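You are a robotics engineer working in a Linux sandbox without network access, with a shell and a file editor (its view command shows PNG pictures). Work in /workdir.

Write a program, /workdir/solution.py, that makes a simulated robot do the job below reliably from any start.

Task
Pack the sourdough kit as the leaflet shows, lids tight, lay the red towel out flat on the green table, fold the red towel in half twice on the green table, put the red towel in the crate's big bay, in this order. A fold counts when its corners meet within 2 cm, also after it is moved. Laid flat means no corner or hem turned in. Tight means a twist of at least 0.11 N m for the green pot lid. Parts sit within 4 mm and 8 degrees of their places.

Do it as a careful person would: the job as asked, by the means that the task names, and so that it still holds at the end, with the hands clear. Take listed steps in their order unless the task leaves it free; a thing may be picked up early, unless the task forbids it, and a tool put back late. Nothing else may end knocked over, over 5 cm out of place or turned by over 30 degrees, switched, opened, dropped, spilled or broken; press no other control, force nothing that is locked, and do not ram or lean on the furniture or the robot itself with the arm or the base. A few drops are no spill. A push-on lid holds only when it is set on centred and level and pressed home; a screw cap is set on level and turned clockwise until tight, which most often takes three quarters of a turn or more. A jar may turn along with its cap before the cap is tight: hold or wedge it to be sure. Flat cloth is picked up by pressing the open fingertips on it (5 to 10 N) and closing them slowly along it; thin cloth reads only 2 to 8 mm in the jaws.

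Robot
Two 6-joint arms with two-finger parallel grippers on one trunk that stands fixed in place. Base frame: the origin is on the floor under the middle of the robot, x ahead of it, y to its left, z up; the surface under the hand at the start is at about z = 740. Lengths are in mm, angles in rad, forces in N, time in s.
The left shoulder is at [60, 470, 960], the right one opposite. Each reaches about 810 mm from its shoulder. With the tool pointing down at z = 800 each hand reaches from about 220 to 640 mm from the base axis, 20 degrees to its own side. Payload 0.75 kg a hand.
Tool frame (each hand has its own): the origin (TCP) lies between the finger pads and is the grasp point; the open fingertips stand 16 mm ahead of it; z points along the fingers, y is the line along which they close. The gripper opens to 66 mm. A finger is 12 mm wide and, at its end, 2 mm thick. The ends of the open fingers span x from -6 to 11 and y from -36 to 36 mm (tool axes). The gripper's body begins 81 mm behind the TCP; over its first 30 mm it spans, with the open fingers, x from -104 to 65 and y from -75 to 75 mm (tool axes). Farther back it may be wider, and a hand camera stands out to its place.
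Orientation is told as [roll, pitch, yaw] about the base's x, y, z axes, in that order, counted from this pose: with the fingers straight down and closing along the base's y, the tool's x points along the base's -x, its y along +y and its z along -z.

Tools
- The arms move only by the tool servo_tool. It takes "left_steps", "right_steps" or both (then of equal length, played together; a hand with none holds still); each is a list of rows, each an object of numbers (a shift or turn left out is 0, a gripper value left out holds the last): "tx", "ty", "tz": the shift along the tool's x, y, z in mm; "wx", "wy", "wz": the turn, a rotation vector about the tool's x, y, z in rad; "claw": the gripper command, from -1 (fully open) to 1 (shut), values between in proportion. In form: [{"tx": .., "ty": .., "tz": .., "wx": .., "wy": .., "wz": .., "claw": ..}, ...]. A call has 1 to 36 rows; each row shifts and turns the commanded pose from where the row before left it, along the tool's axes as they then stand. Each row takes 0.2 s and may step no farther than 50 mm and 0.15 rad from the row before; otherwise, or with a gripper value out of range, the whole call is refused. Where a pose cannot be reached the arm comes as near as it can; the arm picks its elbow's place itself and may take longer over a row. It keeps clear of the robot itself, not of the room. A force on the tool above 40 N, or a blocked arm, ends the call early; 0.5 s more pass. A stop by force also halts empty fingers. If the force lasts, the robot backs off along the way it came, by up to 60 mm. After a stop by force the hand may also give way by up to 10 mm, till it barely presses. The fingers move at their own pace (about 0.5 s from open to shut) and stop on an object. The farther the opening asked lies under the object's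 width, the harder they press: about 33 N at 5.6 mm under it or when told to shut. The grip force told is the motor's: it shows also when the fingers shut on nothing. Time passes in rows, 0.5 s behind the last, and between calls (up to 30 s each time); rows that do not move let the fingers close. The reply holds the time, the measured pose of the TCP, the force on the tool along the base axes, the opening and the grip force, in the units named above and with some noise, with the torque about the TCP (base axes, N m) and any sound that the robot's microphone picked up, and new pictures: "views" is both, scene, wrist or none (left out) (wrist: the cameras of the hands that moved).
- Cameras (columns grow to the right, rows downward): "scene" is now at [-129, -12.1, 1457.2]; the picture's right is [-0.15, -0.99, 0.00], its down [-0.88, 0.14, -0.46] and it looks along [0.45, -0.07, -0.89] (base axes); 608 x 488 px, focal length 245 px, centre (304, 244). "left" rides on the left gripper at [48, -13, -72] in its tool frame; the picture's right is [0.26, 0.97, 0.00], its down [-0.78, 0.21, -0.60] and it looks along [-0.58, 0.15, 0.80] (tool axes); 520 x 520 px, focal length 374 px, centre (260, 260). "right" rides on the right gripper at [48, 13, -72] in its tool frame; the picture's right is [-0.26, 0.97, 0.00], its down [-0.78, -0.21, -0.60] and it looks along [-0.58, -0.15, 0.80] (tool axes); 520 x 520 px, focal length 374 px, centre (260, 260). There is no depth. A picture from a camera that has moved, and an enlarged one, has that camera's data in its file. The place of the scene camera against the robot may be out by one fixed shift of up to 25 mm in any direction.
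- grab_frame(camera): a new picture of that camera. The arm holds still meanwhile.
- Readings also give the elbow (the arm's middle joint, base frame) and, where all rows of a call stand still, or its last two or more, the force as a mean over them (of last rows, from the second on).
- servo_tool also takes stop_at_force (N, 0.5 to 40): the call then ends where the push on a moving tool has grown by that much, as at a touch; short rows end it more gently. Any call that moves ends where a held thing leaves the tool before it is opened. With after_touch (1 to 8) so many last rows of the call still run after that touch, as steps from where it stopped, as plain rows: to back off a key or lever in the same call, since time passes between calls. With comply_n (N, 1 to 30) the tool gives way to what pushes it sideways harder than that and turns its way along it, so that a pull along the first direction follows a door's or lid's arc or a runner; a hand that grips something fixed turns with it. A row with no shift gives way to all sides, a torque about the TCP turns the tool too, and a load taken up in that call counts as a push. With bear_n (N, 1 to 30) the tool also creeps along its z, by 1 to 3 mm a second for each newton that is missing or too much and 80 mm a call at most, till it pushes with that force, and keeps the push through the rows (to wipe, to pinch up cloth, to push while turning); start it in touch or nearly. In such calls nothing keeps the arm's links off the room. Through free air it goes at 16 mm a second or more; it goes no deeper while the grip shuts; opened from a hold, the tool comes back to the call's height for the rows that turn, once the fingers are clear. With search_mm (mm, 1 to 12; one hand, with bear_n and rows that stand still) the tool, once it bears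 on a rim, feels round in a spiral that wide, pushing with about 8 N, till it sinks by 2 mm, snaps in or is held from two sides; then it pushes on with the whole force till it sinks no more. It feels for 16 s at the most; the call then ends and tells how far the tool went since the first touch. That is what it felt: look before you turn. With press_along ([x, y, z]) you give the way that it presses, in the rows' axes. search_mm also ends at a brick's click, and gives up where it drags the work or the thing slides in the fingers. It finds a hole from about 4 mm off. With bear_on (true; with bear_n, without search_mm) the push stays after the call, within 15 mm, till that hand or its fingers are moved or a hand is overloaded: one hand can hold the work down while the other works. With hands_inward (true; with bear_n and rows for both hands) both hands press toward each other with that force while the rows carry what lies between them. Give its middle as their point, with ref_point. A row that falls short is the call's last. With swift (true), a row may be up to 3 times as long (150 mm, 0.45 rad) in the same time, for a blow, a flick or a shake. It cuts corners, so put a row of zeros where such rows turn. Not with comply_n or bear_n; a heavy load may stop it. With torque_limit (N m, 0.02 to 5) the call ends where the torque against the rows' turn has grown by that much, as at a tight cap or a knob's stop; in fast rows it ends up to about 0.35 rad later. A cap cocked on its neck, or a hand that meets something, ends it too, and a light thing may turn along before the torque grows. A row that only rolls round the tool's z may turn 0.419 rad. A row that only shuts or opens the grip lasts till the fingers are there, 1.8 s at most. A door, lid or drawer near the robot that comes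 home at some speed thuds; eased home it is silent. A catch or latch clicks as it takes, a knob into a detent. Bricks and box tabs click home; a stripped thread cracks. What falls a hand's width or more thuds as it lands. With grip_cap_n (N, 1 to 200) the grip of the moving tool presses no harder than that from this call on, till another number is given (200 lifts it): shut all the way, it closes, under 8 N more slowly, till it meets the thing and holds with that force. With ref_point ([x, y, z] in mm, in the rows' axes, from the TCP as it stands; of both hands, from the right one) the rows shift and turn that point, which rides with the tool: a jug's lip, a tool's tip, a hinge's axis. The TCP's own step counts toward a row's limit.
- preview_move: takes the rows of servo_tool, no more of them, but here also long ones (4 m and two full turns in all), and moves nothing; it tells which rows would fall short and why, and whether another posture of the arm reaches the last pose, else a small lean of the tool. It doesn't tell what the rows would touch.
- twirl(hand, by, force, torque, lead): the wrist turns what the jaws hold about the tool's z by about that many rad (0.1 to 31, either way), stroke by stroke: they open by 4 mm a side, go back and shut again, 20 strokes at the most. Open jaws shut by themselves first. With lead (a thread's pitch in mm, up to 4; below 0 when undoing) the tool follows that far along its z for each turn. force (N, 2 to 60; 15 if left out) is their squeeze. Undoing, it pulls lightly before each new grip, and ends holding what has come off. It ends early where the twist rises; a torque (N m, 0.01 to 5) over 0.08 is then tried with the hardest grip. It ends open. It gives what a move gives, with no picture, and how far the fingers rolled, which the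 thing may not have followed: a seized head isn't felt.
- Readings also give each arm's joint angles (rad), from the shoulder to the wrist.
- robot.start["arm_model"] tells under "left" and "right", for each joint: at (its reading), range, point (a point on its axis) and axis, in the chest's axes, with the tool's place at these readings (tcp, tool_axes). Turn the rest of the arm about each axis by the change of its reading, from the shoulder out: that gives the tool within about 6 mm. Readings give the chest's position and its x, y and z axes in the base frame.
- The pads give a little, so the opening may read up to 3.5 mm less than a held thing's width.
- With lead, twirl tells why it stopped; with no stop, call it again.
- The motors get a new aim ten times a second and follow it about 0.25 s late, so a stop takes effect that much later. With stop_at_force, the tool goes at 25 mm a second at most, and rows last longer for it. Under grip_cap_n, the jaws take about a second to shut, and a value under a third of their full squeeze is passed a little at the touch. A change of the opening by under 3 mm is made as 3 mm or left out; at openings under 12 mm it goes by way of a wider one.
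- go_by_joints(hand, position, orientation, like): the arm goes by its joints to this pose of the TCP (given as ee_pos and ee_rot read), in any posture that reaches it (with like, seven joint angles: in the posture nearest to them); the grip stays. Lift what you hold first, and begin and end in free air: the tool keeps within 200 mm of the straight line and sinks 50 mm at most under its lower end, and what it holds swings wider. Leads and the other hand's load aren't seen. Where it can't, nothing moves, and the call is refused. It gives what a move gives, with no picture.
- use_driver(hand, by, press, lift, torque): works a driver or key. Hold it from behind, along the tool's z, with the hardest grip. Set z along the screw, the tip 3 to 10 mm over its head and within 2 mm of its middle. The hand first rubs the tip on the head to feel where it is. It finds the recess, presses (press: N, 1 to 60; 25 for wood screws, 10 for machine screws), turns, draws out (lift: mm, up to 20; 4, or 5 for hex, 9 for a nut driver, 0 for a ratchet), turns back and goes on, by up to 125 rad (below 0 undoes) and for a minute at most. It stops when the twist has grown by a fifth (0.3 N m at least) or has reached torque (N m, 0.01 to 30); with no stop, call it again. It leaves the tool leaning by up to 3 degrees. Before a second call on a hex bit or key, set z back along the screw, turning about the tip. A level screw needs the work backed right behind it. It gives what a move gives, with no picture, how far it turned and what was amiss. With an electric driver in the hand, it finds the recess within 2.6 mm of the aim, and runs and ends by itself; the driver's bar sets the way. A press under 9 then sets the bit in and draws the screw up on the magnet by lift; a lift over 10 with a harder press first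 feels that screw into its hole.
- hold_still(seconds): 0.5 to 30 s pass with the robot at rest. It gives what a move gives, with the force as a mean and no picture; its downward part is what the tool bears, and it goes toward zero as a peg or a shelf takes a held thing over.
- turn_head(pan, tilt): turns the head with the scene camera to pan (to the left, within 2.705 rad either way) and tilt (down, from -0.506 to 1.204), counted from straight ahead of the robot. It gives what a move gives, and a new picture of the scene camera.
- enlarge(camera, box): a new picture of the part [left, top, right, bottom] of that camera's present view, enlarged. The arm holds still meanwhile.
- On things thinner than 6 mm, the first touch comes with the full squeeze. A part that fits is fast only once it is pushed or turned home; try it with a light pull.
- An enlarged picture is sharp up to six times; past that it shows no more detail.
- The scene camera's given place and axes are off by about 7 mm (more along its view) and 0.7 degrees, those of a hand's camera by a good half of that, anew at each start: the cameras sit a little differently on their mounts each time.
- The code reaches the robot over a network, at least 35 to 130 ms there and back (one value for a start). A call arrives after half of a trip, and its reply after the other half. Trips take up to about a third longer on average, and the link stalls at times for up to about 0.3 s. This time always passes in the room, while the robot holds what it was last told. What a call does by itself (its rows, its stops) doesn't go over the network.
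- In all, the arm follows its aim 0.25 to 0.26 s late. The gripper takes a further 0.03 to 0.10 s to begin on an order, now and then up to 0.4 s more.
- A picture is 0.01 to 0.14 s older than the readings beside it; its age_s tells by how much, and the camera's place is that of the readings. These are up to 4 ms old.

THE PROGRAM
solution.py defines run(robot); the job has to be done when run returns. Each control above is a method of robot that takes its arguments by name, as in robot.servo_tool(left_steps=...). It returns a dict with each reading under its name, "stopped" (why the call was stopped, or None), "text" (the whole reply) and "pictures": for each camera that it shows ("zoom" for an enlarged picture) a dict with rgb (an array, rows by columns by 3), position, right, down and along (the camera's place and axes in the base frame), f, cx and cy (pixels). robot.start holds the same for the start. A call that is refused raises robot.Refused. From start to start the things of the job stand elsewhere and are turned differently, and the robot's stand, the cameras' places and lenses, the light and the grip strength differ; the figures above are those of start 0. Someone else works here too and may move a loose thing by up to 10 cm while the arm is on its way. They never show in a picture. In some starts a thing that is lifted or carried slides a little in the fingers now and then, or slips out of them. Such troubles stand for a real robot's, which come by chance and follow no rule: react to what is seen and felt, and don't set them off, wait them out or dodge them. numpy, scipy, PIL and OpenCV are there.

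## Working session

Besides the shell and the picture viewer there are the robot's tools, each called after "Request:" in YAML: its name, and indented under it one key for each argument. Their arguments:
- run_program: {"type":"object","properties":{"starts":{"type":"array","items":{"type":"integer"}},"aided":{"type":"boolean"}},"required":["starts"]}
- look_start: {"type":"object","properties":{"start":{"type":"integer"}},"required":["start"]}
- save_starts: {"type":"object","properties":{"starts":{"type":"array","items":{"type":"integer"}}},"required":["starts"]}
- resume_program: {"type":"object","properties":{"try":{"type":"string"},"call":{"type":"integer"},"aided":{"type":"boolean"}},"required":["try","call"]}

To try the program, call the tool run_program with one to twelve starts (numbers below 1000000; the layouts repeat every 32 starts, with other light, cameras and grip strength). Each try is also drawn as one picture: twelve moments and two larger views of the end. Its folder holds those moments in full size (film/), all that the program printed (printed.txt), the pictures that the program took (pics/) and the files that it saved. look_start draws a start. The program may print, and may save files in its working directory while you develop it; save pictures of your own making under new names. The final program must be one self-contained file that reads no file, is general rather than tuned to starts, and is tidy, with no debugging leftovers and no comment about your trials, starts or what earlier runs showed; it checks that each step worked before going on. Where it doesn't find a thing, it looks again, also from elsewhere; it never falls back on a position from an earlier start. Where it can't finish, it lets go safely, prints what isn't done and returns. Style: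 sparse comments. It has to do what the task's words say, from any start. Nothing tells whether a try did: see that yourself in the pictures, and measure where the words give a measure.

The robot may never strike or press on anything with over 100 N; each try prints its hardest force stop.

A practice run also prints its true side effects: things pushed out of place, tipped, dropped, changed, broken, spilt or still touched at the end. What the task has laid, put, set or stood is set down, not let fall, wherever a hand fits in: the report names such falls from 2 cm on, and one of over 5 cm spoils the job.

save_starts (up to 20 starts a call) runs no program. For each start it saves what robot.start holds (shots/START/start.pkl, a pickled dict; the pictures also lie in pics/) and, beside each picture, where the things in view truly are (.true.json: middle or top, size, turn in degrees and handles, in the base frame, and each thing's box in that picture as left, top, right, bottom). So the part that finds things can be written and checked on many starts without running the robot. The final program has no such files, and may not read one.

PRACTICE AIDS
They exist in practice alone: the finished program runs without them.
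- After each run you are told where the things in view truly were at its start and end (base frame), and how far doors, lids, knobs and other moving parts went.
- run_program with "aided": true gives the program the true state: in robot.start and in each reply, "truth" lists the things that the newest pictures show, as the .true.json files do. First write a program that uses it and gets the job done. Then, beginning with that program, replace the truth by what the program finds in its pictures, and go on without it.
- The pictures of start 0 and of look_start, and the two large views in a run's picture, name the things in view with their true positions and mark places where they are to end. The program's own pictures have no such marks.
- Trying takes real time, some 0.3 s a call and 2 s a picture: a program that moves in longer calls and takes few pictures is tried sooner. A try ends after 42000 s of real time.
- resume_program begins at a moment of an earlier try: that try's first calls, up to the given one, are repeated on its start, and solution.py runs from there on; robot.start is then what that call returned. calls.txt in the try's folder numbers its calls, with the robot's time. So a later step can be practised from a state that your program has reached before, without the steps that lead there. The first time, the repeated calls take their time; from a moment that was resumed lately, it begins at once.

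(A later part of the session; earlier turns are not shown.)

```bash
cd /workdir && cat src/60_kit.py
```

```text
# ---------------------------------------------------------------- packing the kit

HALF_TURN = pose(R=spin(np.pi * Z))
CRATE_CORNERS = np.array([[-126, -195, 0], [126, -195, 0], [126, 195, 0], [-126, 195, 0.0]])
LEANS = np.array([0, 10, 20, 27, 34, 40, 46]) * DEG
HOLE_DEPTH = Crate.DECK - Crate.FLOOR


def holding(part, lean):
    """The pose of a round part in the tool frame when it is held at that lean."""
    height = 7 + 2 * np.sin(abs(lean)) if part.height < 20 else max(part.height - 20, 27.5)
    R = downward(0, lean)
    return inverse(pose(height * Z - R @ PAD, R))


def holding_blade(lean):
    """The same for the scraper, held by one end; below 0 the hand's camera is on top."""
    R = downward(np.pi * (lean < 0), lean * DEG)
    return inverse(pose([-28, 0, 46] - R @ PAD, R))


def dragged(C, point, by):
    """Where a crate at C comes to when it is dragged a short way by a point of it."""
    centre = carry(C, -30 * Y)
    lever = np.cross(Z, carry(C, point) - centre) / 160
    shift = np.linalg.solve(np.eye(3) + np.outer(lever, lever), by)
    return pose(centre + shift, spin(lever @ shift / 160 * Z)) @ pose(-centre) @ C


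class Packer:
    def __init__(self, rig, scene):
        self.rig, self.scene = rig, scene

    def seat(self, part):
        return self.scene.crate.T @ part.seat

    def relief(self, part):
        """What is in the way of the hand that moves this part."""
        return Relief(self.scene, part, *[pot for pot, lid in zip(self.scene.pots, self.scene.lids) if lid is part])

    def transfer(self, relief, arm, part, source, target):
        """The cost and the hold of the arm's best way to take the part from one place to the other."""
        best, leans = (np.inf, None), LEANS
        if target[2, 3] > TABLE + 1:
            leans = LEANS[:1] if part is self.scene.lids[0] else LEANS[:4]
        for lean in leans:
            hold, cost = holding(part, lean), 40 * lean
            for place, opening in ((target, part.width + 10), (source, part.width + 22)):
                if cost < best[0]:
                    cost += relief.best_pose(arm, place, hold, min(opening, OPEN))[0]
            best = min(best, (cost, hold), key=first)
        return best

    def free_spots(self, relief, room, count=40):
        """Free places on the table, those first that both arms reach best."""
        free = (relief.heights < TABLE + 1) & self.scene.on_table(GRID, 10)
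        space = ndimage.distance_transform_edt(free)[::4, ::4] * CELL
        spots, space = GRID[::4, ::4][space > room], space[space > room]
        beyond = [np.maximum(norm((spots - arm.shoulder)[:, :2], axis=1) - 570, 0) for arm in self.rig.arms]
        spots = spots[np.argsort(beyond[0] + 1.3 * beyond[1] - 2 * np.minimum(space, room + 25))]
        for _ in range(count):
            if len(spots):
                yield standing(spots[0])
                spots = spots[norm(spots - spots[0], axis=1) > 30]

    def next_hop(self, part):
        """The arm, the hold and the place (None for its seat) of the part's next move."""
        relief, right = self.relief(part), self.rig.right
        cost, hold = self.transfer(relief, right, part, part.T, self.seat(part))
        options = [(cost, right, hold, None)]
        for spot in self.free_spots(relief, part.radius + 14):
            if len(options) > 10 or cost < 45:
                break
            onward = self.transfer(relief, right, part, spot, self.seat(part))[0]
            if onward == np.inf:
                onward = norm((spot[:3, 3] - right.shoulder)[:2]) - 400
                if onward > norm((part.foot - right.shoulder)[:2]) - 440:
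                    continue
            for arm in self.rig.arms:
                effort, hold = self.transfer(relief, arm, part, part.T, spot)
                if hold is not None and norm(spot[:3, 3] - part.foot) > 30:
                    options.append((35 + effort + onward, arm, hold, spot))
        cost, arm, hold, spot = min(options, key=first)
        if hold is None:
            raise Trouble(f'no hand can take the {part.name}')
        log('hop', part.name, part.foot, arm.side, 'lean %.0f' % (180 - tilt(hold) / DEG), 'to', spot if spot is None else spot[:3, 3], 'cost %.0f' % cost)  #DBG
        return arm, hold, spot

    def take(self, arm, part, hold):
        is_blade = part is self.scene.scraper
        opening = min(part.width + 22, OPEN)
        self.rig.park([other for other in self.rig.arms if other is not arm])
        for _ in range(3):
            before = part.T
            T = Relief(self.scene, part).best_pose(arm, part.T, hold, opening, 2 if is_blade else 24)[1]
            if T is None:
                raise Trouble(f'the {part.name} cannot be reached')
            rise = part.top + 14 - carry(T, TIP)[2]
            arm.grip(opening)
            Relief(self.scene).travel({arm: shifted(T, rise * Z)})
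            if self.scene.sight(arm, part)[part] < 0.2:
                raise Trouble(f'the {part.name} is no longer where it was')
            T = part.T @ inverse(before) @ T if is_blade else shifted(T, part.foot - before[:3, 3])
            if norm(part.foot - before[:3, 3]) < 7:
                break
        else:
            raise Trouble(f'the {part.name} keeps moving')
        truth(part)  #DBG
        arm.go(shifted(T, (rise - 6) * Z), shifted(T, 14 * Z), speed=70)
        if arm.lower(T, stride=5, push=8) > 5:
            raise Trouble(f'the fingers do not pass the {part.name}')
        if arm.miss(T)[2] < -2.5:
            arm.go(T, speed=20, rest=1)
        log('taking', part.name, arm.miss(T))  #DBG
        self.clasp(arm, part)
        arm.go(shifted(T, 18 * Z), speed=50)
        arm.check_load()

    def clasp(self, arm, part):
        hold = inverse(arm.tool) @ part.T
        arm.grip(part.width + 9)
        arm.grip(0, 3)
        log('took', part.name, arm.width)  #DBG
        if not max(part.width - 6, 1) < arm.width < part.width + 3:
            raise Trouble(f'the fingers missed the {part.name}')
        if part is self.scene.scraper:
            across = hold[:3, 1]
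            hold = pose(R=spin(np.cross(across, np.sign(across[1]) * Y))) @ hold
        hold[1, 3] = 0
        arm.load, arm.hold = part, hold

    def release(self, arm, away=40 * Z):
        if arm.load:
            arm.load.T = arm.tool @ arm.hold
        arm.load = None
        arm.grip(min(arm.width + 11, OPEN), 2)
        arm.go(shifted(arm.tool, away), speed=120)

    def put_down(self, arm, spot):
        part = arm.load
        relief = Relief(self.scene, part)
        T = relief.best_pose(arm, spot, arm.hold, part.width + 8)[1]
        if T is None:
            raise Trouble(f'no room to set the {part.name} down')
        relief.travel({arm: shifted(T, 16 * Z)})
        self.scene.sight(arm)
        T = upright(T @ arm.hold, spot[:3, 3]) @ inverse(arm.hold)
        arm.go(shifted(T, 7 * Z), speed=50)
        arm.lower(shifted(T, -2 * Z), arm.hold[:3, 3], stride=4, push=5)
        log('put', part.name, arm.miss(T))  #DBG
        self.release(arm)
        truth(part)  #DBG
        part.T = standing(part.foot)

    def over_seat(self, arm, height):
        """Brings the held part over its seat and looks at both; returns the tool pose that seats it."""
        part, crate = arm.load, self.scene.crate
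        for _ in range(4):
            relief, before = self.relief(part), crate.T
            T = relief.best_pose(arm, self.seat(part), arm.hold, part.width + 8, 2 if part is self.scene.scraper else 24)[1]
            if T is None:
                raise Trouble(f'the seat of the {part.name} cannot be reached')
            if norm(arm.miss(T)[:2]) < 15:
                arm.go(shifted(arm.tool, (height - arm.miss(T)[2]) * Z), shifted(T, height * Z), speed=70, rest=2)
                arm.check_load()
            else:
                Relief(self.scene, part).travel({arm: shifted(T, height * Z)})
            if self.scene.sight(arm, crate)[crate] < 0.5:
                self.scene.follow_moved_crate()
            elif norm(self.seat(part)[:3, 3] - carry(before, part.seat[:3, 3])) < 8:
                truth(part)  #DBG
                return crate.T @ inverse(before) @ T
        raise Trouble('the crate keeps moving')

    def insert(self, arm):
        """Lowers the held pot, brush or lid into its seat."""
        part = arm.load
        depth = 11 if part in self.scene.lids else HOLE_DEPTH
        for attempt in range(6):
            T = self.over_seat(arm, depth + 22)
            T = upright(T @ arm.hold, self.seat(part)[:3, 3]) @ inverse(arm.hold)
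            goal = shifted(T, 1.1 * (attempt > 1) * heading(2.5 * attempt) - 2 * Z)
            arm.go(shifted(goal, (depth + 15) * Z), speed=50)
            left = arm.lower(goal, arm.hold[:3, 3], push=5.5, gate=depth + 2) - 2
            log('inserted', part.name, attempt, '%.1f' % left)  #DBG
            seated(self, part)  #DBG
            arm.check_load()
            if left < depth - 4:
                return
        raise Trouble(f'the {part.name} does not go into its seat')

    def push(self, arm, forces):
        """Presses down ever harder till a lid snaps on; tells whether it did."""
        start = arm.aim = arm.tool
        for force in forces:
            if 'snap' in self.rig.sounds or not arm.press(force, start):
                break
            log('  press', force, arm.miss(start), self.rig.reply['right_ft_force'])  #DBG
            if arm.miss(start)[2] < -5:
                break
        arm.press(0, arm.tool)
        return 'snap' in self.rig.sounds

    def press_lid(self, arm):
        """Presses the lid home, first as it is held, then with the shut fingertips."""
        part = arm.load
        snapped = self.push(arm, (8, 14, 20))
        seated(self, part)  #DBG
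        self.release(arm, 32 * Z)
        if not snapped:
            arm.grip(0)
            T = shifted(arm.tool, carry(self.seat(part), part.height * Z) - carry(arm.tool, TIP))
            arm.go(shifted(T, 12 * Z), speed=50)
            arm.lower(T, push=4)
            snapped = self.push(arm, (14, 20, 25, 30, 34))
            seated(self, part)  #DBG
            arm.go(shifted(T, 40 * Z), speed=120)
        if not snapped:
            raise Trouble(f'the {part.name} does not snap on')

    def screw_lid(self, arm):
        """Turns the lid on, bearing down so that the pot stays put."""
        part = arm.load
        for stroke in range(3):
            start = arm.aim = arm.tool
            arm.press(12 + 3 * stroke, start)
            tight = False
            while arm.angles[5] < 2.3 and not tight:
                r = arm.roll(0.42)
                t = DBG['truth']  #DBG
                log('  turn %.2f' % arm.angles[5], arm.miss(start, 0 * Z), r['right_ft_force'], r['right_ft_torque'][2], '%.0f' % (1000 * (backward(arm.shoulder, arm.command) - arm.angles)[5]), [(t[n]['yaw'], t[n]['foot_top_z'][0], t[n]['tilt']) for n in ('green pot lid', 'starter pot') if n in t])  #DBG
                tight = abs(r['right_ft_torque'][2]) > 0.5
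            arm.aim = arm.tool
            arm.press(0, arm.tool)
            if tight or stroke == 2:
                break
            arm.grip(OPEN)
            T = upright(arm.tool @ arm.hold, self.seat(part)[:3, 3] + 2 * Z) @ inverse(arm.hold)
            arm.go(shifted(arm.tool, 20 * Z), speed=80)
            arm.roll(-2.6 - arm.angles[5], 0.35)
            T = downward(bearing(-arm.tool[:3, 0]))
            T = pose(self.seat(part)[:3, 3] + 9 * Z - T @ (1, 0, PAD[2]), T)
            arm.go(shifted(T, 14 * Z), speed=60)
            arm.lower(T, stride=4)
            log('  regrasp', arm.miss(T))  #DBG
            arm.grip(0, 3)
        seated(self, part)  #DBG
        self.release(arm)

    def blade_hold(self, arm, place):
        relief = Relief(self.scene, self.scene.scraper)
        return min(((relief.best_pose(arm, place, hold, 26, 2)[0], hold) for hold in map(holding_blade, (43, -38))), key=first)

    def pass_scraper(self):
        """The left hand takes the scraper by one end and passes it to the right."""
        scene, left, right = self.scene, self.rig.left, self.rig.right
        part = scene.scraper
        relief = Relief(scene, part)
        holds = self.blade_hold(left, part.T)[1], self.blade_hold(right, self.seat(part))[1]
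        self.take(left, part, holds[0])
        place = standing((390, 0), np.pi / 2, TABLE)
        place[2, 3] += max(relief.depths(carry(place, next(part.corners())))[-1] + 25, 80)
        relief.travel({left: min((place @ turn @ inverse(left.hold) for turn in (pose(), HALF_TURN)), key=lambda T: T[1, 2])})
        scene.check_blade(left)
        T = max((part.T @ turn @ inverse(holds[1]) for turn in (pose(), HALF_TURN)), key=lambda T: T[1, 2])
        right.grip(34)
        relief.travel({right: T @ pose(-70 * Z)})
        left.check_load()
        right.go(T @ pose(-25 * Z), speed=70)
        right.go(T, speed=40, rest=1)
        log('handover', right.miss(T))  #DBG
        part.T = left.tool @ left.hold
        self.clasp(right, part)
        self.release(left, -70 * left.tool[:3, 2])
        scene.check_blade(right)
        self.rig.park([left])

    def slot_in(self, arm):
        """Sets the scraper into the slot at a slant, the corner under the fingers first."""
        part = arm.load
        for aside in (0, 0, 1, -1, 0, 1.8, -1.8, .5, -.5, 0):
            self.over_seat(arm, HOLE_DEPTH + 30)
            self.scene.check_blade(arm)
            seat = self.seat(part)
            T = (seat if seat[:3, 0] @ part.T[:3, 0] > 0 else seat @ HALF_TURN) @ inverse(arm.hold)
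            ahead = unit(T[:3, 2] * (1, 1, 0))
            across = np.cross(ahead, Z)
            corner = seat[:3, 3] - 40 * ahead
            point = carry(inverse(T), corner)
            slanted = pose(corner, spin(9 * DEG * across) @ T[:3, :3]) @ pose(-point)
            goal = shifted(slanted, 3 * ahead + aside * across + (HOLE_DEPTH - 5) * Z)
            arm.go(shifted(goal, 20 * Z), speed=50)
            left = arm.lower(goal, point, gate=5)
            log('corner', aside, '%.1f' % left)  #DBG
            if left < 2 and arm.lower(shifted(slanted, 1.5 * Z), point) < 3:
                arm.go(shifted(T, 2 * Z), speed=20, touching=True)
                return
            seated(self, part)  #DBG
        raise Trouble('the scraper does not go into its slot')

    def reach_gap(self, C):
        """How far the holes of a crate at C lie outside the right arm's easy reach."""
        holes = norm((carry(C, [(x, y, 0) for x, y, _ in Crate.HOLES]) - self.rig.right.shoulder)[:, :2], axis=1)
        return max(holes[0] - 555, holes.max() - 580, 290 - holes.min(), 0)

    def shortfall(self, C):
        """The same, and how nearly the slot points at the shoulder, which would leave the wrist straight."""
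        askew = abs(C[:3, 1] @ heading(self.rig.right.radial(carry(C, Crate.SLOT))))
        return self.reach_gap(C) + 120 * max(0.55 - askew, 0) * (self.scene.scraper not in self.scene.packed)

    def crate_is_handy(self):
        scraper = self.scene.scraper
        return self.reach_gap(self.scene.crate.T) < 12 and (
            scraper in self.scene.packed or self.blade_hold(self.rig.right, self.seat(scraper))[0] < 32)

    def plan_drag(self, shortfall, overhang):
        """The tool poses of the drag by a wall that best makes up the crate's shortfall."""
        scene, arm = self.scene, self.rig.right
        relief, whole = Relief(scene, scene.crate, *scene.packed), Relief(scene, scene.crate)
        rim = np.vstack([line(a, b, Z, 10)[:, 0] for a, b in zip(CRATE_CORNERS, np.roll(CRATE_CORNERS, 1, 0))])
        walls = [(x, 192.5, 0) for x in (-85, -40, 0, 40, 85)] + [(x, y, 90) for x in (-123.5, 123.5) for y in (-30, 20, 90, 155)]
        room = max(relief.depths(carry(scene.crate.T, rim) + Z)[1], 0)
        options = []
        for (x, y, yaw), half in itertools.product(walls, (0, 180)):
            grasp = pose((x, y, 26), downward((yaw + half) * DEG)) @ pose(-PAD)
            effort = whole.cost(arm, scene.crate.T @ grasp, hand_points(34))
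            for way in map(heading, np.arange(0, 360, 20) * DEG) if effort < np.inf else ():
                C, path = scene.crate.T, [scene.crate.T @ grasp]
                for distance in range(15, 230, 15):
                    C = dragged(C, (x, y, 0), 15 * way)
                    path = path + [C @ grasp]
                    if (not scene.on_table(carry(C, CRATE_CORNERS), (-12, -overhang)).all() or arm.strain(path[-1]) > 0.8
                            or relief.depths(carry(C, rim) + Z)[1] > room):
                        break
                    pushed = way @ unit(carry(C, -30 * Y) - path[-1][:3, 3])
                    options.append((effort / 2 + distance * (1.3 + 0.3 * pushed) + 6 * shortfall(dragged(C, (x, y, 0), -12 * way)), path))
        if not options:
            raise Trouble('the crate cannot be drawn nearer')
        return min(options, key=first)[1]

    def drag_crate(self, shortfall, overhang=12):
        scene, arm, crate = self.scene, self.rig.right, self.scene.crate
        path, before = self.plan_drag(shortfall, overhang), crate.T
        log('drag', path[0][:3, 3], tw(gap(path[0], path[-1])), shortfall(crate.T), shortfall(path[-1] @ inverse(path[0]) @ crate.T), 'crate to', (path[-1] @ inverse(path[0]) @ crate.T)[:3, 3])  #DBG
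        arm.grip(34)
        Relief(scene).travel({arm: shifted(path[0], 40 * Z)})
        if scene.sight(arm, crate)[crate] < 0.3 or norm(crate.foot - before[:3, 3]) > 10:
            raise Trouble('the crate is no longer where it was')
        path = [crate.T @ inverse(before) @ T for T in path]
        arm.go(shifted(path[0], 12 * Z), speed=70)
        if arm.lower(path[0], stride=5, push=8) > 6:
            raise Trouble('the fingers do not pass the wall of the crate')
        arm.grip(0, 3)
        self.rig.follow({arm: path + [shifted(path[-1], (path[-1] - path[-2])[:3, 3] / 3)]}, touching=True)
        log('drawn', arm.miss(path[-1]), arm.width, self.rig.reply['right_ft_force'])  #DBG
        arm.go(arm.tool, touching=True)
        arm.grip(20)
        self.release(arm)

    def advance(self, part):
        """Takes the part to its seat, by way of the table where one hand cannot do it."""
        arm = self.rig.right
        if part is self.scene.scraper:
            self.pass_scraper()
            self.slot_in(arm)
        else:
            for _ in range(4):
                arm, hold, spot = self.next_hop(part)
                self.take(arm, part, hold)
                if spot is None:
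                    break
                self.put_down(arm, spot)
            else:
                raise Trouble(f'the {part.name} cannot be brought to its seat')
            self.rig.sounds = ''
            self.insert(arm)
        if part is self.scene.lids[0]:
            self.screw_lid(arm)
        elif part in self.scene.lids:
            self.press_lid(arm)
        else:
            self.release(arm)
        log('DONE', part.name)  #DBG
        seated(self, part)  #DBG
        self.scene.packed.append(part)
        self.scene.follow_crate()

    def let_go(self):
        """Sets down whatever the hands hold, and lifts them clear."""
        for arm in self.rig.arms:
            if arm.load:
                relief = Relief(self.scene, arm.load)
                spots = [(relief.best_pose(arm, spot, arm.hold, arm.load.width + 8)[0], spot)
                         for spot in self.free_spots(relief, arm.load.radius + 14)]
                with contextlib.suppress(Trouble, ValueError):
                    self.put_down(arm, min(spots, key=first)[1])
            if arm.load or arm.tool[2, 3] < 860:
                self.release(arm)

    def pack(self):
        scene, drags = self.scene, 0
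        for _ in range(len(scene.parts) + 20):
            try:
                waiting = [part for part in scene.parts if part not in scene.packed]
                if not waiting:
                    return
                if drags < 5 and not self.crate_is_handy():
                    drags += 1
                    self.drag_crate(self.shortfall)
                elif waiting[0].T is None:
                    raise Trouble(f'the {waiting[0].name} is not in view')
                else:
                    self.advance(waiting[0])
            except Trouble as trouble:
                log('TROUBLE', trouble)  #DBG
                truth(waiting[0], True)  #DBG
                self.let_go()
            scene.survey()
            truth(scene.crate)  #DBG
```

```bash
cd /workdir && cat dev/dbg.py dev/x1.py dev/x3.py dev/tl.py ck.py strip.py
```

```text
def draw(view, things, others=(), scale=1):
    I = cv2.resize(np.uint8(view.rgb[..., ::-1] * (0.6 + 0.4 * view.clear[..., None])), None, fx=scale, fy=scale, interpolation=cv2.INTER_CUBIC)
    for t in things:
        if t.T is None: continue
        P, u, n = trace(view, t, others)
        if len(P) < 2: continue
        o, s = probe(view, t.tint, u, n, 2)
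        for a, oo, ss in zip(u, o, s):
            cv2.circle(I, tuple(int(x) for x in ((a + .5) * scale - .5) * 16), 14, (255, 255, 0) if ss > .3 and abs(oo) < 1.5 else (0, 0, 255), -1, cv2.LINE_AA, 4)
    return I


import sys as _sys, pickle as _pickle, time as _time, os as _os
np.set_printoptions(precision=1, suppress=True, linewidth=220)
DBG = {'n': 0, 'truth': {}, 't': 0, 'out': None, 'log': None, 'offline': False, 't0': _time.time()}
TRUE_NAMES = {'crate': 'sourdough kit crate', 'green pot': 'starter pot', 'yellow pot': 'flour pot', 'purple pot': 'seed pot', 'blue pot': 'salt pot', 'brush': 'round flour brush',
              'scraper': 'small bowl scraper', 'green lid': 'green pot lid', 'yellow lid': 'yellow pot lid', 'purple lid': 'purple pot lid', 'blue lid': 'blue pot lid'}
def tw(g): return g * [1, 1, 1, 1 / DEG, 1 / DEG, 1 / DEG]
def log(*a):
    if DBG['offline']: return print(*a)
    if DBG['out'] is None: DBG['out'] = open('out.txt', 'w', buffering=1)
    print(f"{DBG['n']} {DBG['t']:.0f}s", *a, file=DBG['out'])
def record(name, k, r):
    DBG['n'] += 1; DBG['t'] = r.get('time_s', DBG['t'])
    for t in r.get('truth') or []: DBG['truth'][t['name']] = t
    if DBG['offline']: return
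    if DBG['log'] is None: DBG['log'] = open('log.pkl', 'wb')
    _pickle.dump((name, k, {a: b for a, b in r.items() if a != 'pictures'}, _time.time() - DBG['t0']), DBG['log']); DBG['log'].flush()
    odd = {a: b for a, b in r.items() if not a.startswith(('left_', 'right_', 'chest', 'head')) and 'joints allow' not in a and 'times; it has' not in a and a != 'taken' and not a.startswith(('stops so', 'stopped in')) and a not in ('pictures', 'text', 'truth', 'time_s') and b is not None}
    if odd: log('  !', name, odd)
def show(tag, view, things=(), others=()):
    if not DBG['offline']: cv2.imwrite(f"d{DBG['n']:04d}_{tag}.jpg", draw(view, things, others))
def truth(thing, raw=False):
    t = DBG['truth'].get(TRUE_NAMES.get(thing.name, thing.name))
    if raw: return log('  RAW', t)
    if t and thing.T is not None:
        log('  TRUE', thing.name, t['centre'], 'tilt', t['tilt'], 'yaw', t['yaw'], 'est-true', thing.middle - t['centre'] - DBG.get('gauge', 0), 'tilt %.1f' % (tilt(thing.T) / DEG), 'yaw %.1f' % (bearing(thing.T[:3, 0]) / DEG), {k: v for k, v in t.items() if k not in ('name', 'centre', 'size', 'yaw', 'tilt', 'foot_top_z')})
def gauge(scene):
    t = DBG['truth'].get('green table')
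    if t: DBG['gauge'] = scene.table.foot - t['top']; log('gauge', DBG['gauge'])
def seated(packer, part):
    t = DBG['truth'].get(TRUE_NAMES.get(part.name, part.name)); c = DBG['truth'].get('sourdough kit crate')
    if t and c:
        C = standing(c['centre'], bearing(packer.scene.crate.T[:3, 0]))
        log('  SEAT', part.name, np.array(t['centre']) - carry(C @ part.seat, part.height / 2 * Z), 'tilt', t['tilt'], 'yaw', t['yaw'], 'z', t['foot_top_z'], 'crate', c['centre'][:2], c['yaw'], 'F', packer.rig.reply['right_ft_force'])
def snap(rig, tag, cams=()):
    if DBG['offline']: return
    u = rig.head.project(np.array([470, 60, 830.]))
    rgb = rig.call('enlarge', camera='scene', box=[u[0] - 115, u[1] - 92, u[0] + 115, u[1] + 92])['pictures']['zoom']['rgb']
    cv2.imwrite(f"s{DBG['n']:04d}_{tag}.jpg", np.asarray(rgb)[..., ::-1])
    cloth(tag)
    for c in cams:
        cv2.imwrite(f"s{DBG['n']:04d}_{tag}_{c}.jpg", np.asarray(rig.call('grab_frame', camera=c)['pictures'][c]['rgb'])[..., ::-1])
def cloth(tag=''):
    t = DBG['truth'].get('red towel')
    if t: log('  CLOTH', tag, np.int32(t['own_corners']).tolist(), t['lies_open'], t['top_z'], {k: v for k, v in t.items() if k not in ('name', 'centre', 'corners', 'own_corners', 'lies_open', 'top_z', 'box')})
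def show_outline(view, o):
    if DBG['offline']: return
    I = np.uint8(view.rgb[..., ::-1]).copy()
    for p in view.project(o.points[::3]): cv2.circle(I, tuple(map(int, p)), 1, (255, 255, 0), -1)
    for t in o.tips:
        a, b = view.project(np.array([t.point, t.point + 25 * t.out]))
        cv2.line(I, tuple(map(int, a)), tuple(map(int, b)), (0, 255, 255), 2); cv2.putText(I, '%.0f' % (t.angle / DEG), tuple(map(int, b)), 0, .7, (0, 255, 255), 2)
        if t.hem is not None: cv2.line(I, tuple(map(int, a)), tuple(map(int, view.project(t.point + 45 * t.hem))), (255, 0, 0), 3)
    I = cv2.copyMakeBorder(I, 0, 0, 0, max(660 - I.shape[1], 0), 0)
    x = int(np.clip(view.project(o.points).mean(0)[0] - 330, 0, I.shape[1] - 660))
    cv2.imwrite(f"s{DBG['n']:04d}_look.jpg", I[:, x:x + 660])
    log('  look', 'area %.3f flaw %.1f' % (o.area, o.flaw()), o.sides(), np.int32(o.corners()[:, :2]).tolist(), [(np.int32(t.point[:2]).tolist(), int(t.angle / DEG)) for t in o.tips]); cloth()
    _pickle.dump((cv2.imencode('.png', np.uint8(view.rgb + .5))[1], view.T, view.f, view.centre + .5, DBG['truth'].get('red towel'), DBG.get('gauge')), open(f"v{DBG['n']:04d}.pkl", 'wb'))
def checkpoint(scene, tag, **more):
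    rig = scene.rig
    st = dict(arms=[{k: v for k, v in vars(a).items() if k not in ('rig', 'load')} for a in rig.arms], head=(rig.head.T, rig.head.f, rig.head.centre + .5, rig.head.size),
              things={t.name: t.T for t in [scene.table, scene.crate, scene.rest] + scene.parts}, packed=[t.name for t in scene.packed], towel=scene.towel, leaflet=scene.leaflet, more=more, gauge=DBG.get('gauge', 0))
    _pickle.dump(st, open(f"ck_{DBG['n']:04d}_{tag}.pkl", 'wb')); log('CHECKPOINT', tag)
def restore(robot):
    import base64, zlib
    st = _pickle.loads(zlib.decompress(base64.b64decode(STATE)))
    rig = Rig.__new__(Rig); rig.robot, rig.reply, rig.sounds = robot, robot.start, ''
    rig.arms = rig.left, rig.right = Arm.__new__(Arm), Arm.__new__(Arm)
    for a, d in zip(rig.arms, st['arms']): vars(a).update(d, rig=rig, load=None)
    T, f, c, size = st['head']; rig.head = View(np.zeros((size[1], size[0], 3)), T, f, c)
    rig.call('hold_still', seconds=0.5)
    s = Scene(rig)
    for t in [s.table, s.crate, s.rest] + s.parts: t.T = st['things'][t.name]
    s.packed = [t for t in s.parts if t.name in st['packed']]; s.towel, s.leaflet = st['towel'], st['leaflet']; DBG['gauge'] = st['gauge']
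    return rig, s, st['more']
def run(robot):
    rig = Rig(robot); s = Scene(rig)
    s.survey(); gauge(s)
    s.calibrate()
    p = Packer(rig, s)
    p.pack()
    log('END', [t.name for t in s.packed])
def dump(rig, s):
    spots = {a: [np.array([x, a.sign * y, 0]) for x in (-40, 25, 90) for y in (90, 155, 220)] + [np.array([90, a.sign * 30, 0])] * 3 for a in rig.arms}
    for part in s.parts + [s.rest]:
        if part.T is None or part.foot[1] > 440: continue
        relief = Relief(s, part); opening = min(part.width + 24, OPEN); best = (np.inf, None, None)
        for arm in rig.arms:
            for lean in LEANS:
                R = downward(0, lean); hold = inverse(pose(max(part.height - 18, 9 if part.is_round else 13) * Z - R @ PAD, R))
                c, T = relief.best_pose(arm, part.T, hold, opening, 24 if part.is_round else 2)
                best = min(best, (c + 40 * lean, arm, T), key=first)
        c, arm, T = best
        if T is None: log('cannot dump', part.name); continue
        rig.park([a for a in rig.arms if a is not arm])
        arm.grip(opening)
        try:
            Relief(s).travel({arm: shifted(T, 40 * Z)}, 0); arm.go(T, speed=90); arm.grip(0)
            P = spots[arm].pop(0) + (836 + T[2, 3] - part.foot[2]) * Z; part.T = None
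            G = pose(P, downward(arm.radial(P)))
            arm.go(shifted(T, 180 * Z), shifted(G, 80 * Z), G, speed=240); arm.grip(min(arm.width + 14, OPEN)); arm.go(shifted(G, 80 * Z))
        except Trouble as e: log('dump', e)
    rig.park()
def crowding(C): return max(carry(C, CRATE_CORNERS)[:, 1].max() + 165, 0) + max(norm((carry(C, Crate.BAY) - (60, -470, 0))[:2]) - 590, 0)
def prepare(robot):
    rig = Rig(robot); s = Scene(rig)
    s.survey(); gauge(s)
    s.calibrate()
    p = Packer(rig, s)
    dump(rig, s)
    for _ in range(3):
        if crowding(s.crate.T) < 35: break
        try: p.drag_crate(crowding, 85)
        except Trouble as e: log('TROUBLE', e); p.let_go()
        rig.park(); s.find_crate(s.overview()); truth(s.crate)
    checkpoint(s, 'clear')
    return rig, s
ROUNDS = 11
def next_slant():
    SLANTS.append(SLANTS.pop(0)); log('SLANT', SLANTS[-1]); checkpoint(SCENE, 'hem'); return SLANTS[-1]
def again(f, ends, way, length):
    snap(f.rig, 'laidA')
    f.move({a: e - 60 * way + (length + 45) * Z for a, e in ends.items()}, {a: e - (length + 15) * way + (length + 30) * Z for a, e in ends.items()}, rest=4, speed=150)
    snap(f.rig, 'hung')
    f.move(*[{a: e - b * way + z * Z for a, e in ends.items()} for b, z in ((length + 12, length + 5), (length - 35, length - 30), (15, 26), (0, 14))], speed=90)
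    snap(f.rig, 'laidB')
def towel(rig, s):
    global SLANTS, OFFSETS, SCENE
    k = int(s.crate.foot[0] * 10); SCENE = s
    SLANTS = list(np.roll([0, 90, 45], k % 3)); OFFSETS = 0, 0, (-8, 6)[k % 2]
    f = Folder(rig, s); log('origin', f.origin, SLANTS, OFFSETS)
    try:
        f.flatten(); checkpoint(s, 'flat')
        f.fold_lengthwise(); checkpoint(s, 'fold1')
        f.fold_across(); checkpoint(s, 'fold2')
        f.stow(); Outline(rig.overview(carry(s.crate.T, CRATE_CORNERS), 1040), TABLE + 12); truth(s.crate)
    except Trouble as e: log('TROUBLE', e)
def run(robot):
    towel(*(restore(robot)[:2] if 'STATE' in globals() else prepare(robot)))
import sys,re,ast,numpy as np
# compact towel log
for d in sys.argv[1:]:
    print('\n==',d,end=' '); on=False; last=None; look=''
    for l in open(f'/workdir/runs/{d}/out.txt'):
        on|='origin' in l
        if not on or 'moved True' in l: continue
        n=l.split()[0]
        if 'look area' in l: look=n+' '+l.split('look')[1].split('[[')[0]
        elif 'CLOTH' in l:
            last=np.array(ast.literal_eval(re.search(r'\[\[.*\]\]',l).group()))
            if 'CLOTH  ' not in l: print('\n  ',n,l.split()[3],last[:,:2].tolist() if last[:,2].max()<790 else last.tolist(),end='')
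        elif ' pinch ' in l:
            p=np.array(re.search(r'\[(.*?)\]',l).group(1).split(),float); D=np.linalg.norm(last-p,axis=1)
            print(f"| {n}{l.split()[3][0].upper()} c{D.argmin()}@{D.min():.0f} w{l.split(']')[2].split()[0]}",end=' ')
        elif ' span ' in l: print('s%.0f'%float(l.split()[-1]),end=' ')
        elif 'CHECKPOINT hem' in l: pass
        elif 'held thing left' in l: print('LEFT',end=' ')
        else: print('\n  ',l.strip()[:110],'<',look if 'CHECK' in l else '',end=' ')
# ck.py rundir call : state after that call of the try's own log
import sys,zlib,base64
exec(open('/workdir/dev/lib.py').read())
d,n=sys.argv[1],int(sys.argv[2])
f=max(f for f in glob.glob(f'runs/{d}/ck_*.pkl') if int(os.path.basename(f)[3:7])<=n); n0=int(os.path.basename(f)[3:7])
st=pickle.load(open(f,'rb'))
for name,k,r,_ in list(stream(d))[n0:n]:
    for a in st['arms']:
        rows=k.get(a['side']+'_steps',[])
        for row in rows: a['command']=a['command']@nudged(pose(),np.array([row.get(x,0) for x in ROW_KEYS],float))
        if rows and ('bear_n' in k or r['stopped']): a['command']=reading(r,a['side']); a['bias']=np.zeros(6)
open('/workdir/dev/state.py','w').write('STATE = %r\n'%base64.b64encode(zlib.compress(pickle.dumps(st))))
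import sys,cv2,numpy as np,os
# strip.py cols width files...
cols,w=int(sys.argv[1]),int(sys.argv[2]); h=int(w*.78); T=[]
for f in sys.argv[3:]:
    I=cv2.imread(f); k=min(w/I.shape[1],h/I.shape[0]); I=cv2.resize(I,None,fx=k,fy=k,interpolation=cv2.INTER_AREA)[:h,:w]
    I=cv2.copyMakeBorder(I,0,h-I.shape[0],0,w-I.shape[1],0); cv2.putText(I,f.split('start')[-1][:-4].replace('/s0',' '),(2,12),0,.42,(255,255,255),1); T.append(I)
T+=[0*T[0]]*(-len(T)%cols)
cv2.imwrite('/workdir/v/a.png',np.vstack([np.hstack(T[i:i+cols]) for i in range(0,len(T),cols)]))
```

```bash
cd /workdir && cat src/20_view.py
```

```text
# ---------------------------------------------------------------- pictures

# Each tint is a stretch in the plane of log(R/G) and log(B/G), with a tolerance.
TINTS = {
    'table': ((-.22, -.13), (-.29, -.19), .10),
    'green': ((-.60, -.28), (-1.2, -.48), .19),
    'yellow': ((.17, -.72), (.32, -1.9), .20),
    'blue': ((-.36, .24), (-.8, .55), .20),
    'purple': ((.22, .22), (.65, .65), .16),
    'red': ((.66, -.13), (1.7, -.3), .24),
    'wood': ((.12, -.24), (.30, -.60), .11),
    'grey': ((.01, -.07), (-.01, .06), .10),
}


class View:
    """A picture and the pose T of its camera."""

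    def __init__(self, rgb, T, f, centre):
        self.T, self.f, self.centre = T, f, np.asarray(centre) - 0.5
        self.rgb = cv2.GaussianBlur(np.asarray(rgb, np.float32), (0, 0), 0.8)
        self.size = np.array(self.rgb.shape[1::-1])
        self.clear = np.ones(self.rgb.shape[:2], np.float32)
        logs = np.log(self.rgb + 6)
        self.chroma = logs[..., ::2] - logs[..., 1:2]
        usual = np.float32([-.255, -.155])
        table = self.chroma[::4, ::4].reshape(-1, 2)
        table = table[norm(table - usual, axis=1) < .16]
        if len(table) > 200:
            self.chroma -= np.median(table, 0) - usual
        self.maps = {}

    @property
    def eye(self):
        return self.T[:3, 3]

    def tint(self, name):
        if name not in self.maps:
            if name == 'white':
                self.maps[name] = self.tint('grey') * np.clip(self.rgb[..., 1] / 40 - 2, 0, 1)
            else:
                a, b, tolerance = map(np.float32, TINTS[name])
                along = np.clip((self.chroma - a) @ (b - a) / ((b - a) @ (b - a)), 0, 1)
                off = norm(self.chroma - a - along[..., None] * (b - a), axis=2)
                self.maps[name] = np.clip(2 - 1.5 * off / tolerance, 0, 1)
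        return self.maps[name]

    def project(self, points):
        d = (np.asarray(points) - self.eye) @ self.T[:3, :3]
        return d[..., :2] / np.maximum(d[..., 2:], 1) * self.f + self.centre

    def onto(self, pixels, z):
        d = (np.asarray(pixels) - self.centre) / self.f @ self.T[:3, :2].T + self.T[:3, 2]
        return self.eye + d * (z - self.eye[2]) / d[..., 2:]

    def sees(self, points):
        return sample(self.clear, self.project(points)) > 0.99


def sample(image, pixels):
    grid = np.asarray(pixels, np.float32)
    if not grid.size:
        return np.zeros(grid.shape[:-1] + image.shape[2:])
    values = cv2.remap(image, grid.reshape(-1, grid.shape[-2], 2), None, cv2.INTER_LINEAR)
    return values.reshape(grid.shape[:-1] + image.shape[2:])


def camera_pose(picture):
    axes = np.array([picture['right'], picture['down'], picture['along']], float).T
    return pose(picture['position'], Rotation.from_matrix(axes).as_matrix())


def blobs(mask, least):
    """The connected patches of a mask, largest first."""
    count, labels, stats, _ = cv2.connectedComponentsWithStats(np.uint8(mask))
    order = sorted(range(1, count), key=lambda k: -stats[k, 4])
    return [labels == k for k in order if stats[k, 4] >= least]


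# ---------------------------------------------------------------- shapes

def drum(radius, low, high):
    return np.array([-radius, -radius, low]), np.array([radius, radius, high]), True


def block(low, high):
    return np.array(low, float), np.array(high, float), False


def line(a, b, out, step):
    """Edge samples: each a point, the edge's direction and the way out of the coloured side."""
    a, b = np.array(a, float), np.array(b, float)
    count = int(np.clip(norm(b - a) / step, 1, 120))
    points = a + (np.arange(count)[:, None] + 0.5) / count * (b - a)
    return np.stack(np.broadcast_arrays(points, unit(b - a), out), 1)


def ring(centre, radius, step, outward=1.0, rise=0.0):
    angles = np.linspace(0, 2 * np.pi, int(2 * np.pi * radius / step) + 6, endpoint=False)
    radial = np.c_[np.cos(angles), np.sin(angles), 0 * angles]
    return np.stack([centre + radius * radial, np.cross(Z, radial), outward * radial + rise * Z], 1)


def drum_outline(low, high, eye, step):
    radius, edges = high[0], []
    for z, side in ((low[2], -1), (high[2], 1)):
        rim = ring(z * Z, radius, step, 0.7, 0.7 * side)
        wall_shows = rim[:, 0, :2] @ eye[:2] > radius ** 2
        edges.append(rim[wall_shows != (side * (eye[2] - z) > 0)])
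    if norm(eye[:2]) > radius:
        for side in (-1, 1):
            out = heading(bearing(eye) + side * np.arccos(radius / norm(eye[:2])))
            edges.append(line(radius * out + low[2] * Z, radius * out + high[2] * Z, out, step))
    return edges


def block_outline(low, high, eye, step):
    faces = [(k, side, bound[k]) for k in range(3) for side, bound in ((-1, low), (1, high))]
    edges = []
    for i, si, ci in faces:
        for j, sj, cj in faces:
            if i != j and si * (eye[i] - ci) > 0 >= sj * (eye[j] - cj):
                a, b, out = low.copy(), high.copy(), np.zeros(3)
                a[[i, j]] = b[[i, j]] = ci, cj
                out[[i, j]] = 0.7 * si, 0.7 * sj
                edges.append(line(a, b, out, step))
    return edges


class Thing:
    """A rigid thing made of drums and blocks; T is the pose of the middle of its foot."""

    def __init__(self, name, tint, solids, rims=(), seat=None):
        self.name, self.tint, self.solids, self.rims, self.seat = name, tint, solids, rims, seat
        self.is_round = solids[0][2]
        self.radius = max(high[0] for _, high, _ in solids)
        self.width = 2 * max(high[1] for _, high, _ in solids)
        self.height = max([high[2] for _, high, _ in solids] + [centre[2] for centre, _ in rims])
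        self.T = None

    @property
    def foot(self):
        return self.T[:3, 3]

    @property
    def middle(self):
        return carry(self.T, self.height / 2 * Z)

    @property
    def top(self):
        return max(carry(self.T, corners)[:, 2].max() for corners in self.corners())

    def corners(self):
        """For each solid, points that span it, in the thing's own frame."""
        for low, high, is_round in self.solids:
            plan = (ring(0 * Z, high[0], 12)[:, 0, :2] if is_round else
                    [(x, y) for x in np.linspace(low[0], high[0], 5) for y in (low[1], high[1])])
            yield np.array([[x, y, z] for x, y in plan for z in (low[2], high[2])])

    def cast(self, eye, points):
        """Where the rays from the eye first meet the thing; 1 is at the points."""
        back = inverse(self.T)
        o = carry(back, eye)
        d = carry(back, points) - o + 1e-9
        nearest = np.full(len(d), np.inf)
        for low, high, is_round in self.solids:
            a, b = (low - o) / d, (high - o) / d
            near, far = np.minimum(a, b).max(1), np.maximum(a, b).min(1)
            if is_round:
                A, B = (d[:, :2] ** 2).sum(1), d[:, :2] @ o[:2]
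                root = np.sqrt(np.maximum(B * B - A * (o[:2] @ o[:2] - high[0] ** 2), 0))
                near, far = np.maximum(near, (-B - root) / A), np.minimum(far, (root - B) / A)
            nearest = np.where((0 < near) & (near < far), np.minimum(nearest, near), nearest)
        return nearest

    def contour(self, eye, step):
        return np.vstack([edge for low, high, is_round in self.solids
                          for edge in (drum_outline if is_round else block_outline)(low, high, eye, step)])

    def markings(self, step):
        return [ring(np.array(centre, float), radius, step, -1.0) for centre, radius in self.rims]

    def outline(self, view):
        step = 4 * norm(view.eye - self.middle) / view.f
        contour = self.contour(carry(inverse(self.T), view.eye), step)
        edges = np.vstack([contour] + self.markings(step)) @ self.T[:3, :3].T
        edges[:, 0] += self.foot
        meets = self.cast(view.eye, edges[:, 0] + 0.8 * edges[:, 2])
        return edges[np.where(np.arange(len(edges)) < len(contour), np.isinf(meets), meets > 0.999)]


class Crate(Thing):
    DECK, FLOOR = 23.0, 5.0
    HOLES = ((-78, -161, 27.3), (0, -161, 24.85), (78, -161, 22.4), (78, -95, 19.9), (-82, -95, 20.4))
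    SLOT = np.array([0, -93.0, 0])
    BAY = np.array([0, 62.0, FLOOR])

    def __init__(self):
        solids = [block((-126, -195, 0), (126, -65, self.DECK)), block((-126, 190, 0), (126, 195, 36)),
                  block((-126, -65, 0), (-121, 195, 36)), block((121, -65, 0), (126, 195, 36))]
        super().__init__('crate', 'wood', solids, [((x, y, self.DECK), r) for x, y, r in self.HOLES])

    def contour(self, eye, step):
        edges = super().contour(eye, step)
        inside = (np.abs(edges[:, 0, :2]) < (125, 194)).all(1)
        edges[inside, 0, 2] = np.maximum(edges[inside, 0, 2], self.FLOOR)
        return edges

    def markings(self, step):
        slot = self.SLOT + self.DECK * Z
        sides = [line(slot + side * across - along, slot + side * across + along, -side * unit(across), step)
                 for across, along in ((3.05 * Y, 40 * X), (41.3 * X, 2 * Y)) for side in (-1, 1)]
        return super().markings(step) + sides


class Table(Thing):
    def __init__(self):
        super().__init__('table', 'table', [block((-350, -600, -25), (350, 600, 0))])

    def contour(self, eye, step):
        edges = super().contour(eye, step)
        return edges[edges[:, 0, 2] > -0.1]


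class Fingers(Thing):
    """The two wedges of a gripper, in its tool frame."""

    def __init__(self, opening):
        super().__init__('fingers', 'grey', [drum(1, 0, 1)])
        self.opening, self.T = opening, pose()

    def hulls(self, view, length):
        for side in (-1, 1):
            corners = np.array([[x, side * (self.opening / 2 + y), 15.7 - d] for d in (0, length)
                                for x in (8.4 + .196 * d, -1.6 - .353 * d) for y in (.095 * d, 1.65 + .445 * d)])
            yield corners[cv2.convexHull(np.float32(view.project(corners)), returnPoints=False)[:, 0]]

    def outline(self, view):
        edges = np.vstack([line(a, b, unit(np.cross(b - a, a - view.eye)), 0.8)
                           for hull in self.hulls(view, 30) for a, b in zip(hull, np.roll(hull, -1, 0))])
        return edges[edges[:, 0, 2] > -6]

    def mask(self, view):
        for hull in self.hulls(view, 75):
            corners = np.int32(view.project(hull))
            cv2.fillConvexPoly(view.clear, corners, 0.0)
            cv2.polylines(view.clear, [corners], True, 0.0, 5)


# ---------------------------------------------------------------- fitting shapes to pictures

def trace(view, thing, others=()):
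    """The thing's visible edge points, their pixels and their outward normals in the picture."""
    edges = thing.outline(view)
    edges = edges[view.sees(edges[:, 0])]
    for other in others:
        if other is not thing:
            behind = np.inf if other.tint == thing.tint else 1.0
            edges = edges[(other.cast(view.eye, edges[:, 0] + 1.5 * edges[:, 2] + 1.5 * Z) >= behind)
                          & (other.cast(view.eye, edges[:, 0] - edges[:, 2] + 1.5 * Z) >= 1.0)]
    pixels = view.project(edges[:, 0])
    normals = unit(view.project(edges[:, 0] + edges[:, 1]) - pixels)[:, ::-1] * (1, -1)
    outward = ((view.project(edges[:, 0] + edges[:, 2]) - pixels) * normals).sum(1)
    return edges[:, 0], pixels, normals * np.sign(outward)[:, None]


def probe(view, tint, pixels, normals, reach, any_edge=False):
    """How far out along each normal the picture's edge lies, and how distinct it is (0 to 1)."""
    steps = np.arange(-reach - 3.5, reach + 3.6, 0.5)
    grid = pixels[:, None] + steps[:, None] * normals[:, None]
    beside = normals[:, None, ::-1] * (1.2, -1.2)
    rgb = (sample(view.rgb, grid + beside) + sample(view.rgb, grid - beside)) / 2
    member, clear = sample(view.tint(tint), grid), sample(view.clear, grid) > 0.99
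    change = (rgb[:, 4:-8] - rgb[:, 8:-4]) / (rgb.mean((1, 2), keepdims=True) + 20)
    contrast = norm(change, axis=2)
    fitting = np.maximum(member[:, :-12] - member[:, 12:], 0)
    if tint in ('wood', 'white'):
        fitting = np.maximum(fitting, member[:, :-12] * np.minimum(change[..., 0] * 8, 1))
    if any_edge:
        fitting = np.maximum(fitting, np.minimum(5 * contrast, 0.7))
    fitting *= clear[:, :-12] & clear[:, 12:]
    before, middle, after = contrast[:, :-2], contrast[:, 1:-1], contrast[:, 2:]
    fitting = fitting[:, 1:-1] * (middle >= np.maximum(before, after))
    offsets = steps[7:-7] + (after - before) / np.maximum(8 * middle - 4 * before - 4 * after, 1e-3)
    best = np.arange(len(pixels)), (middle * fitting * np.exp(-0.5 * (steps[7:-7] / reach) ** 2)).argmax(1)
    return np.clip(offsets[best], -reach, reach), fitting[best]


def match(view, traces, reach, width=3):
    """The shift of the traced outlines, within reach pixels, that best agrees with the tints."""
    span = np.arange(-(reach // width), reach // width + 1) * width
    shifts = np.stack(np.meshgrid(span, span), -1).reshape(-1, 1, 2)
    score, count = np.zeros(len(shifts)), 8
    for tint, (_, pixels, normals) in traces:
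        if len(pixels):
            some = slice(None, None, 1 + len(pixels) // 120)
            at, out = pixels[some] + shifts, width * normals[some]
            inside, outside = sample(view.tint(tint), at - out), sample(view.tint(tint), at + out)
            if tint == 'wood':
                darker = sample(view.rgb, at + out)[..., 0] / (sample(view.rgb, at - out)[..., 0] + 1)
                outside = outside * np.clip(5 * darker - 3.7, 0, 1)
            score += (inside * (1 - outside) * sample(view.clear, at + out)).sum(1)
            count += at.shape[1]
    best = score.argmax()
    return score[best] / count, shifts[best, 0]


def slide(view, thing, poses, shifts):
    """Leaves the thing at the pose and shift whose outline lies best on the picture's edges."""
    soft = cv2.GaussianBlur(np.log(view.rgb + 15), (0, 0), 2.5)
    slopes = [cv2.Sobel(soft, cv2.CV_32F, 1 - k, k) * view.clear[..., None] for k in (0, 1)]
    options = []
    for thing.T in poses:
        points, _, normals = (values[::3] for values in trace(view, thing))
        if len(points) > 8:
            pixels = view.project(points + shifts[:, None])
            across = norm(sum(sample(slopes[k], pixels) * normals[:, k, None] for k in (0, 1)), axis=2)
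            scores = np.tanh(across / 0.5).mean(1) - 0.003 * norm(shifts, axis=1)
            options.append((scores.max(), shifted(thing.T, shifts[scores.argmax()])))
    thing.T = max(options, key=first, default=(0, thing.T))[1]


def aim(view, things, others, reach, rolls=(0,)):
    """Turns the camera so that the outlines of the things roughly cover them."""
    start, options = view.T, []
    for roll in rolls:
        view.T = start @ pose(R=spin(roll * DEG * Z))
        score, shift = match(view, [(thing.tint, trace(view, thing, others)) for thing in things], reach, 4)
        options.append((score, view.T @ pose(R=spin(np.array([shift[1], -shift[0], 0]) * 0.85 / view.f))))
    view.T = max(options, key=first)[1]


def align(view, loose, others=(), camera=spread(0, 0, 0, 0, 0, 0), reaches=(6, 4, 2.5, 2), start=None, any_edge=False):
    """Moves the camera and the loose things ({thing: covariance}) till their edges meet the picture's.

    Returns the share of each thing's outline that was found, and the camera's new covariance."""
    bodies = [view] + list(loose)
    origins = [view.T if start is None else start] + [thing.T for thing in loose]
    prior = np.zeros((6 * len(bodies),) * 2)
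    for k, covariance in enumerate([camera] + list(loose.values())):
        prior[6 * k:6 * k + 6, 6 * k:6 * k + 6] = np.linalg.inv(covariance)
    found, normal = dict.fromkeys(loose, 0.0), prior
    for reach in reaches:
        slopes, offsets, strengths = [], [], []
        for k, thing in enumerate(loose, 1):
            points, pixels, normals = trace(view, thing, others)
            if len(points) < 4:
                continue
            offset, strength = probe(view, thing.tint, pixels, normals, reach, any_edge)
            found[thing] = ((strength > 0.3) & (np.abs(offset) < 1.5)).sum() / (len(points) + 8)
            depth = (points - view.eye) @ view.T[:3, 2]
            pull = np.c_[view.f * normals, -((pixels - view.centre) * normals).sum(1)] / depth[:, None]
            pull = pull @ view.T[:3, :3].T
            slope = np.zeros((len(points), len(prior)))
            slope[:, :6] = -np.c_[pull, np.cross(points - view.eye, pull)]
            slope[:, 6 * k:6 * k + 6] = np.c_[pull, np.cross(points - thing.foot, pull)]
            slopes.append(slope)
            offsets.append(offset)
            strengths.append(strength * (strength > 0.2))
        if not slopes:
            break
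        slope, offset, strength = np.vstack(slopes), np.concatenate(offsets), np.concatenate(strengths)
        gone = np.concatenate([gap(origin, body.T) for origin, body in zip(origins, bodies)])
        step = np.zeros(len(prior))
        for scale in (1, 0.5, 0.35, 0.3):
            weight = strength / (1 + ((offset - slope @ step) / (scale * reach)) ** 2) ** 2
            normal = slope.T @ (weight[:, None] * slope) + prior
            step = np.linalg.solve(normal, slope.T @ (weight * offset) - prior @ gone)
        for body, twist in zip(bodies, step.reshape(-1, 6)):
            body.T = nudged(body.T, twist)
    return found, np.linalg.inv(normal)[:6, :6]
```

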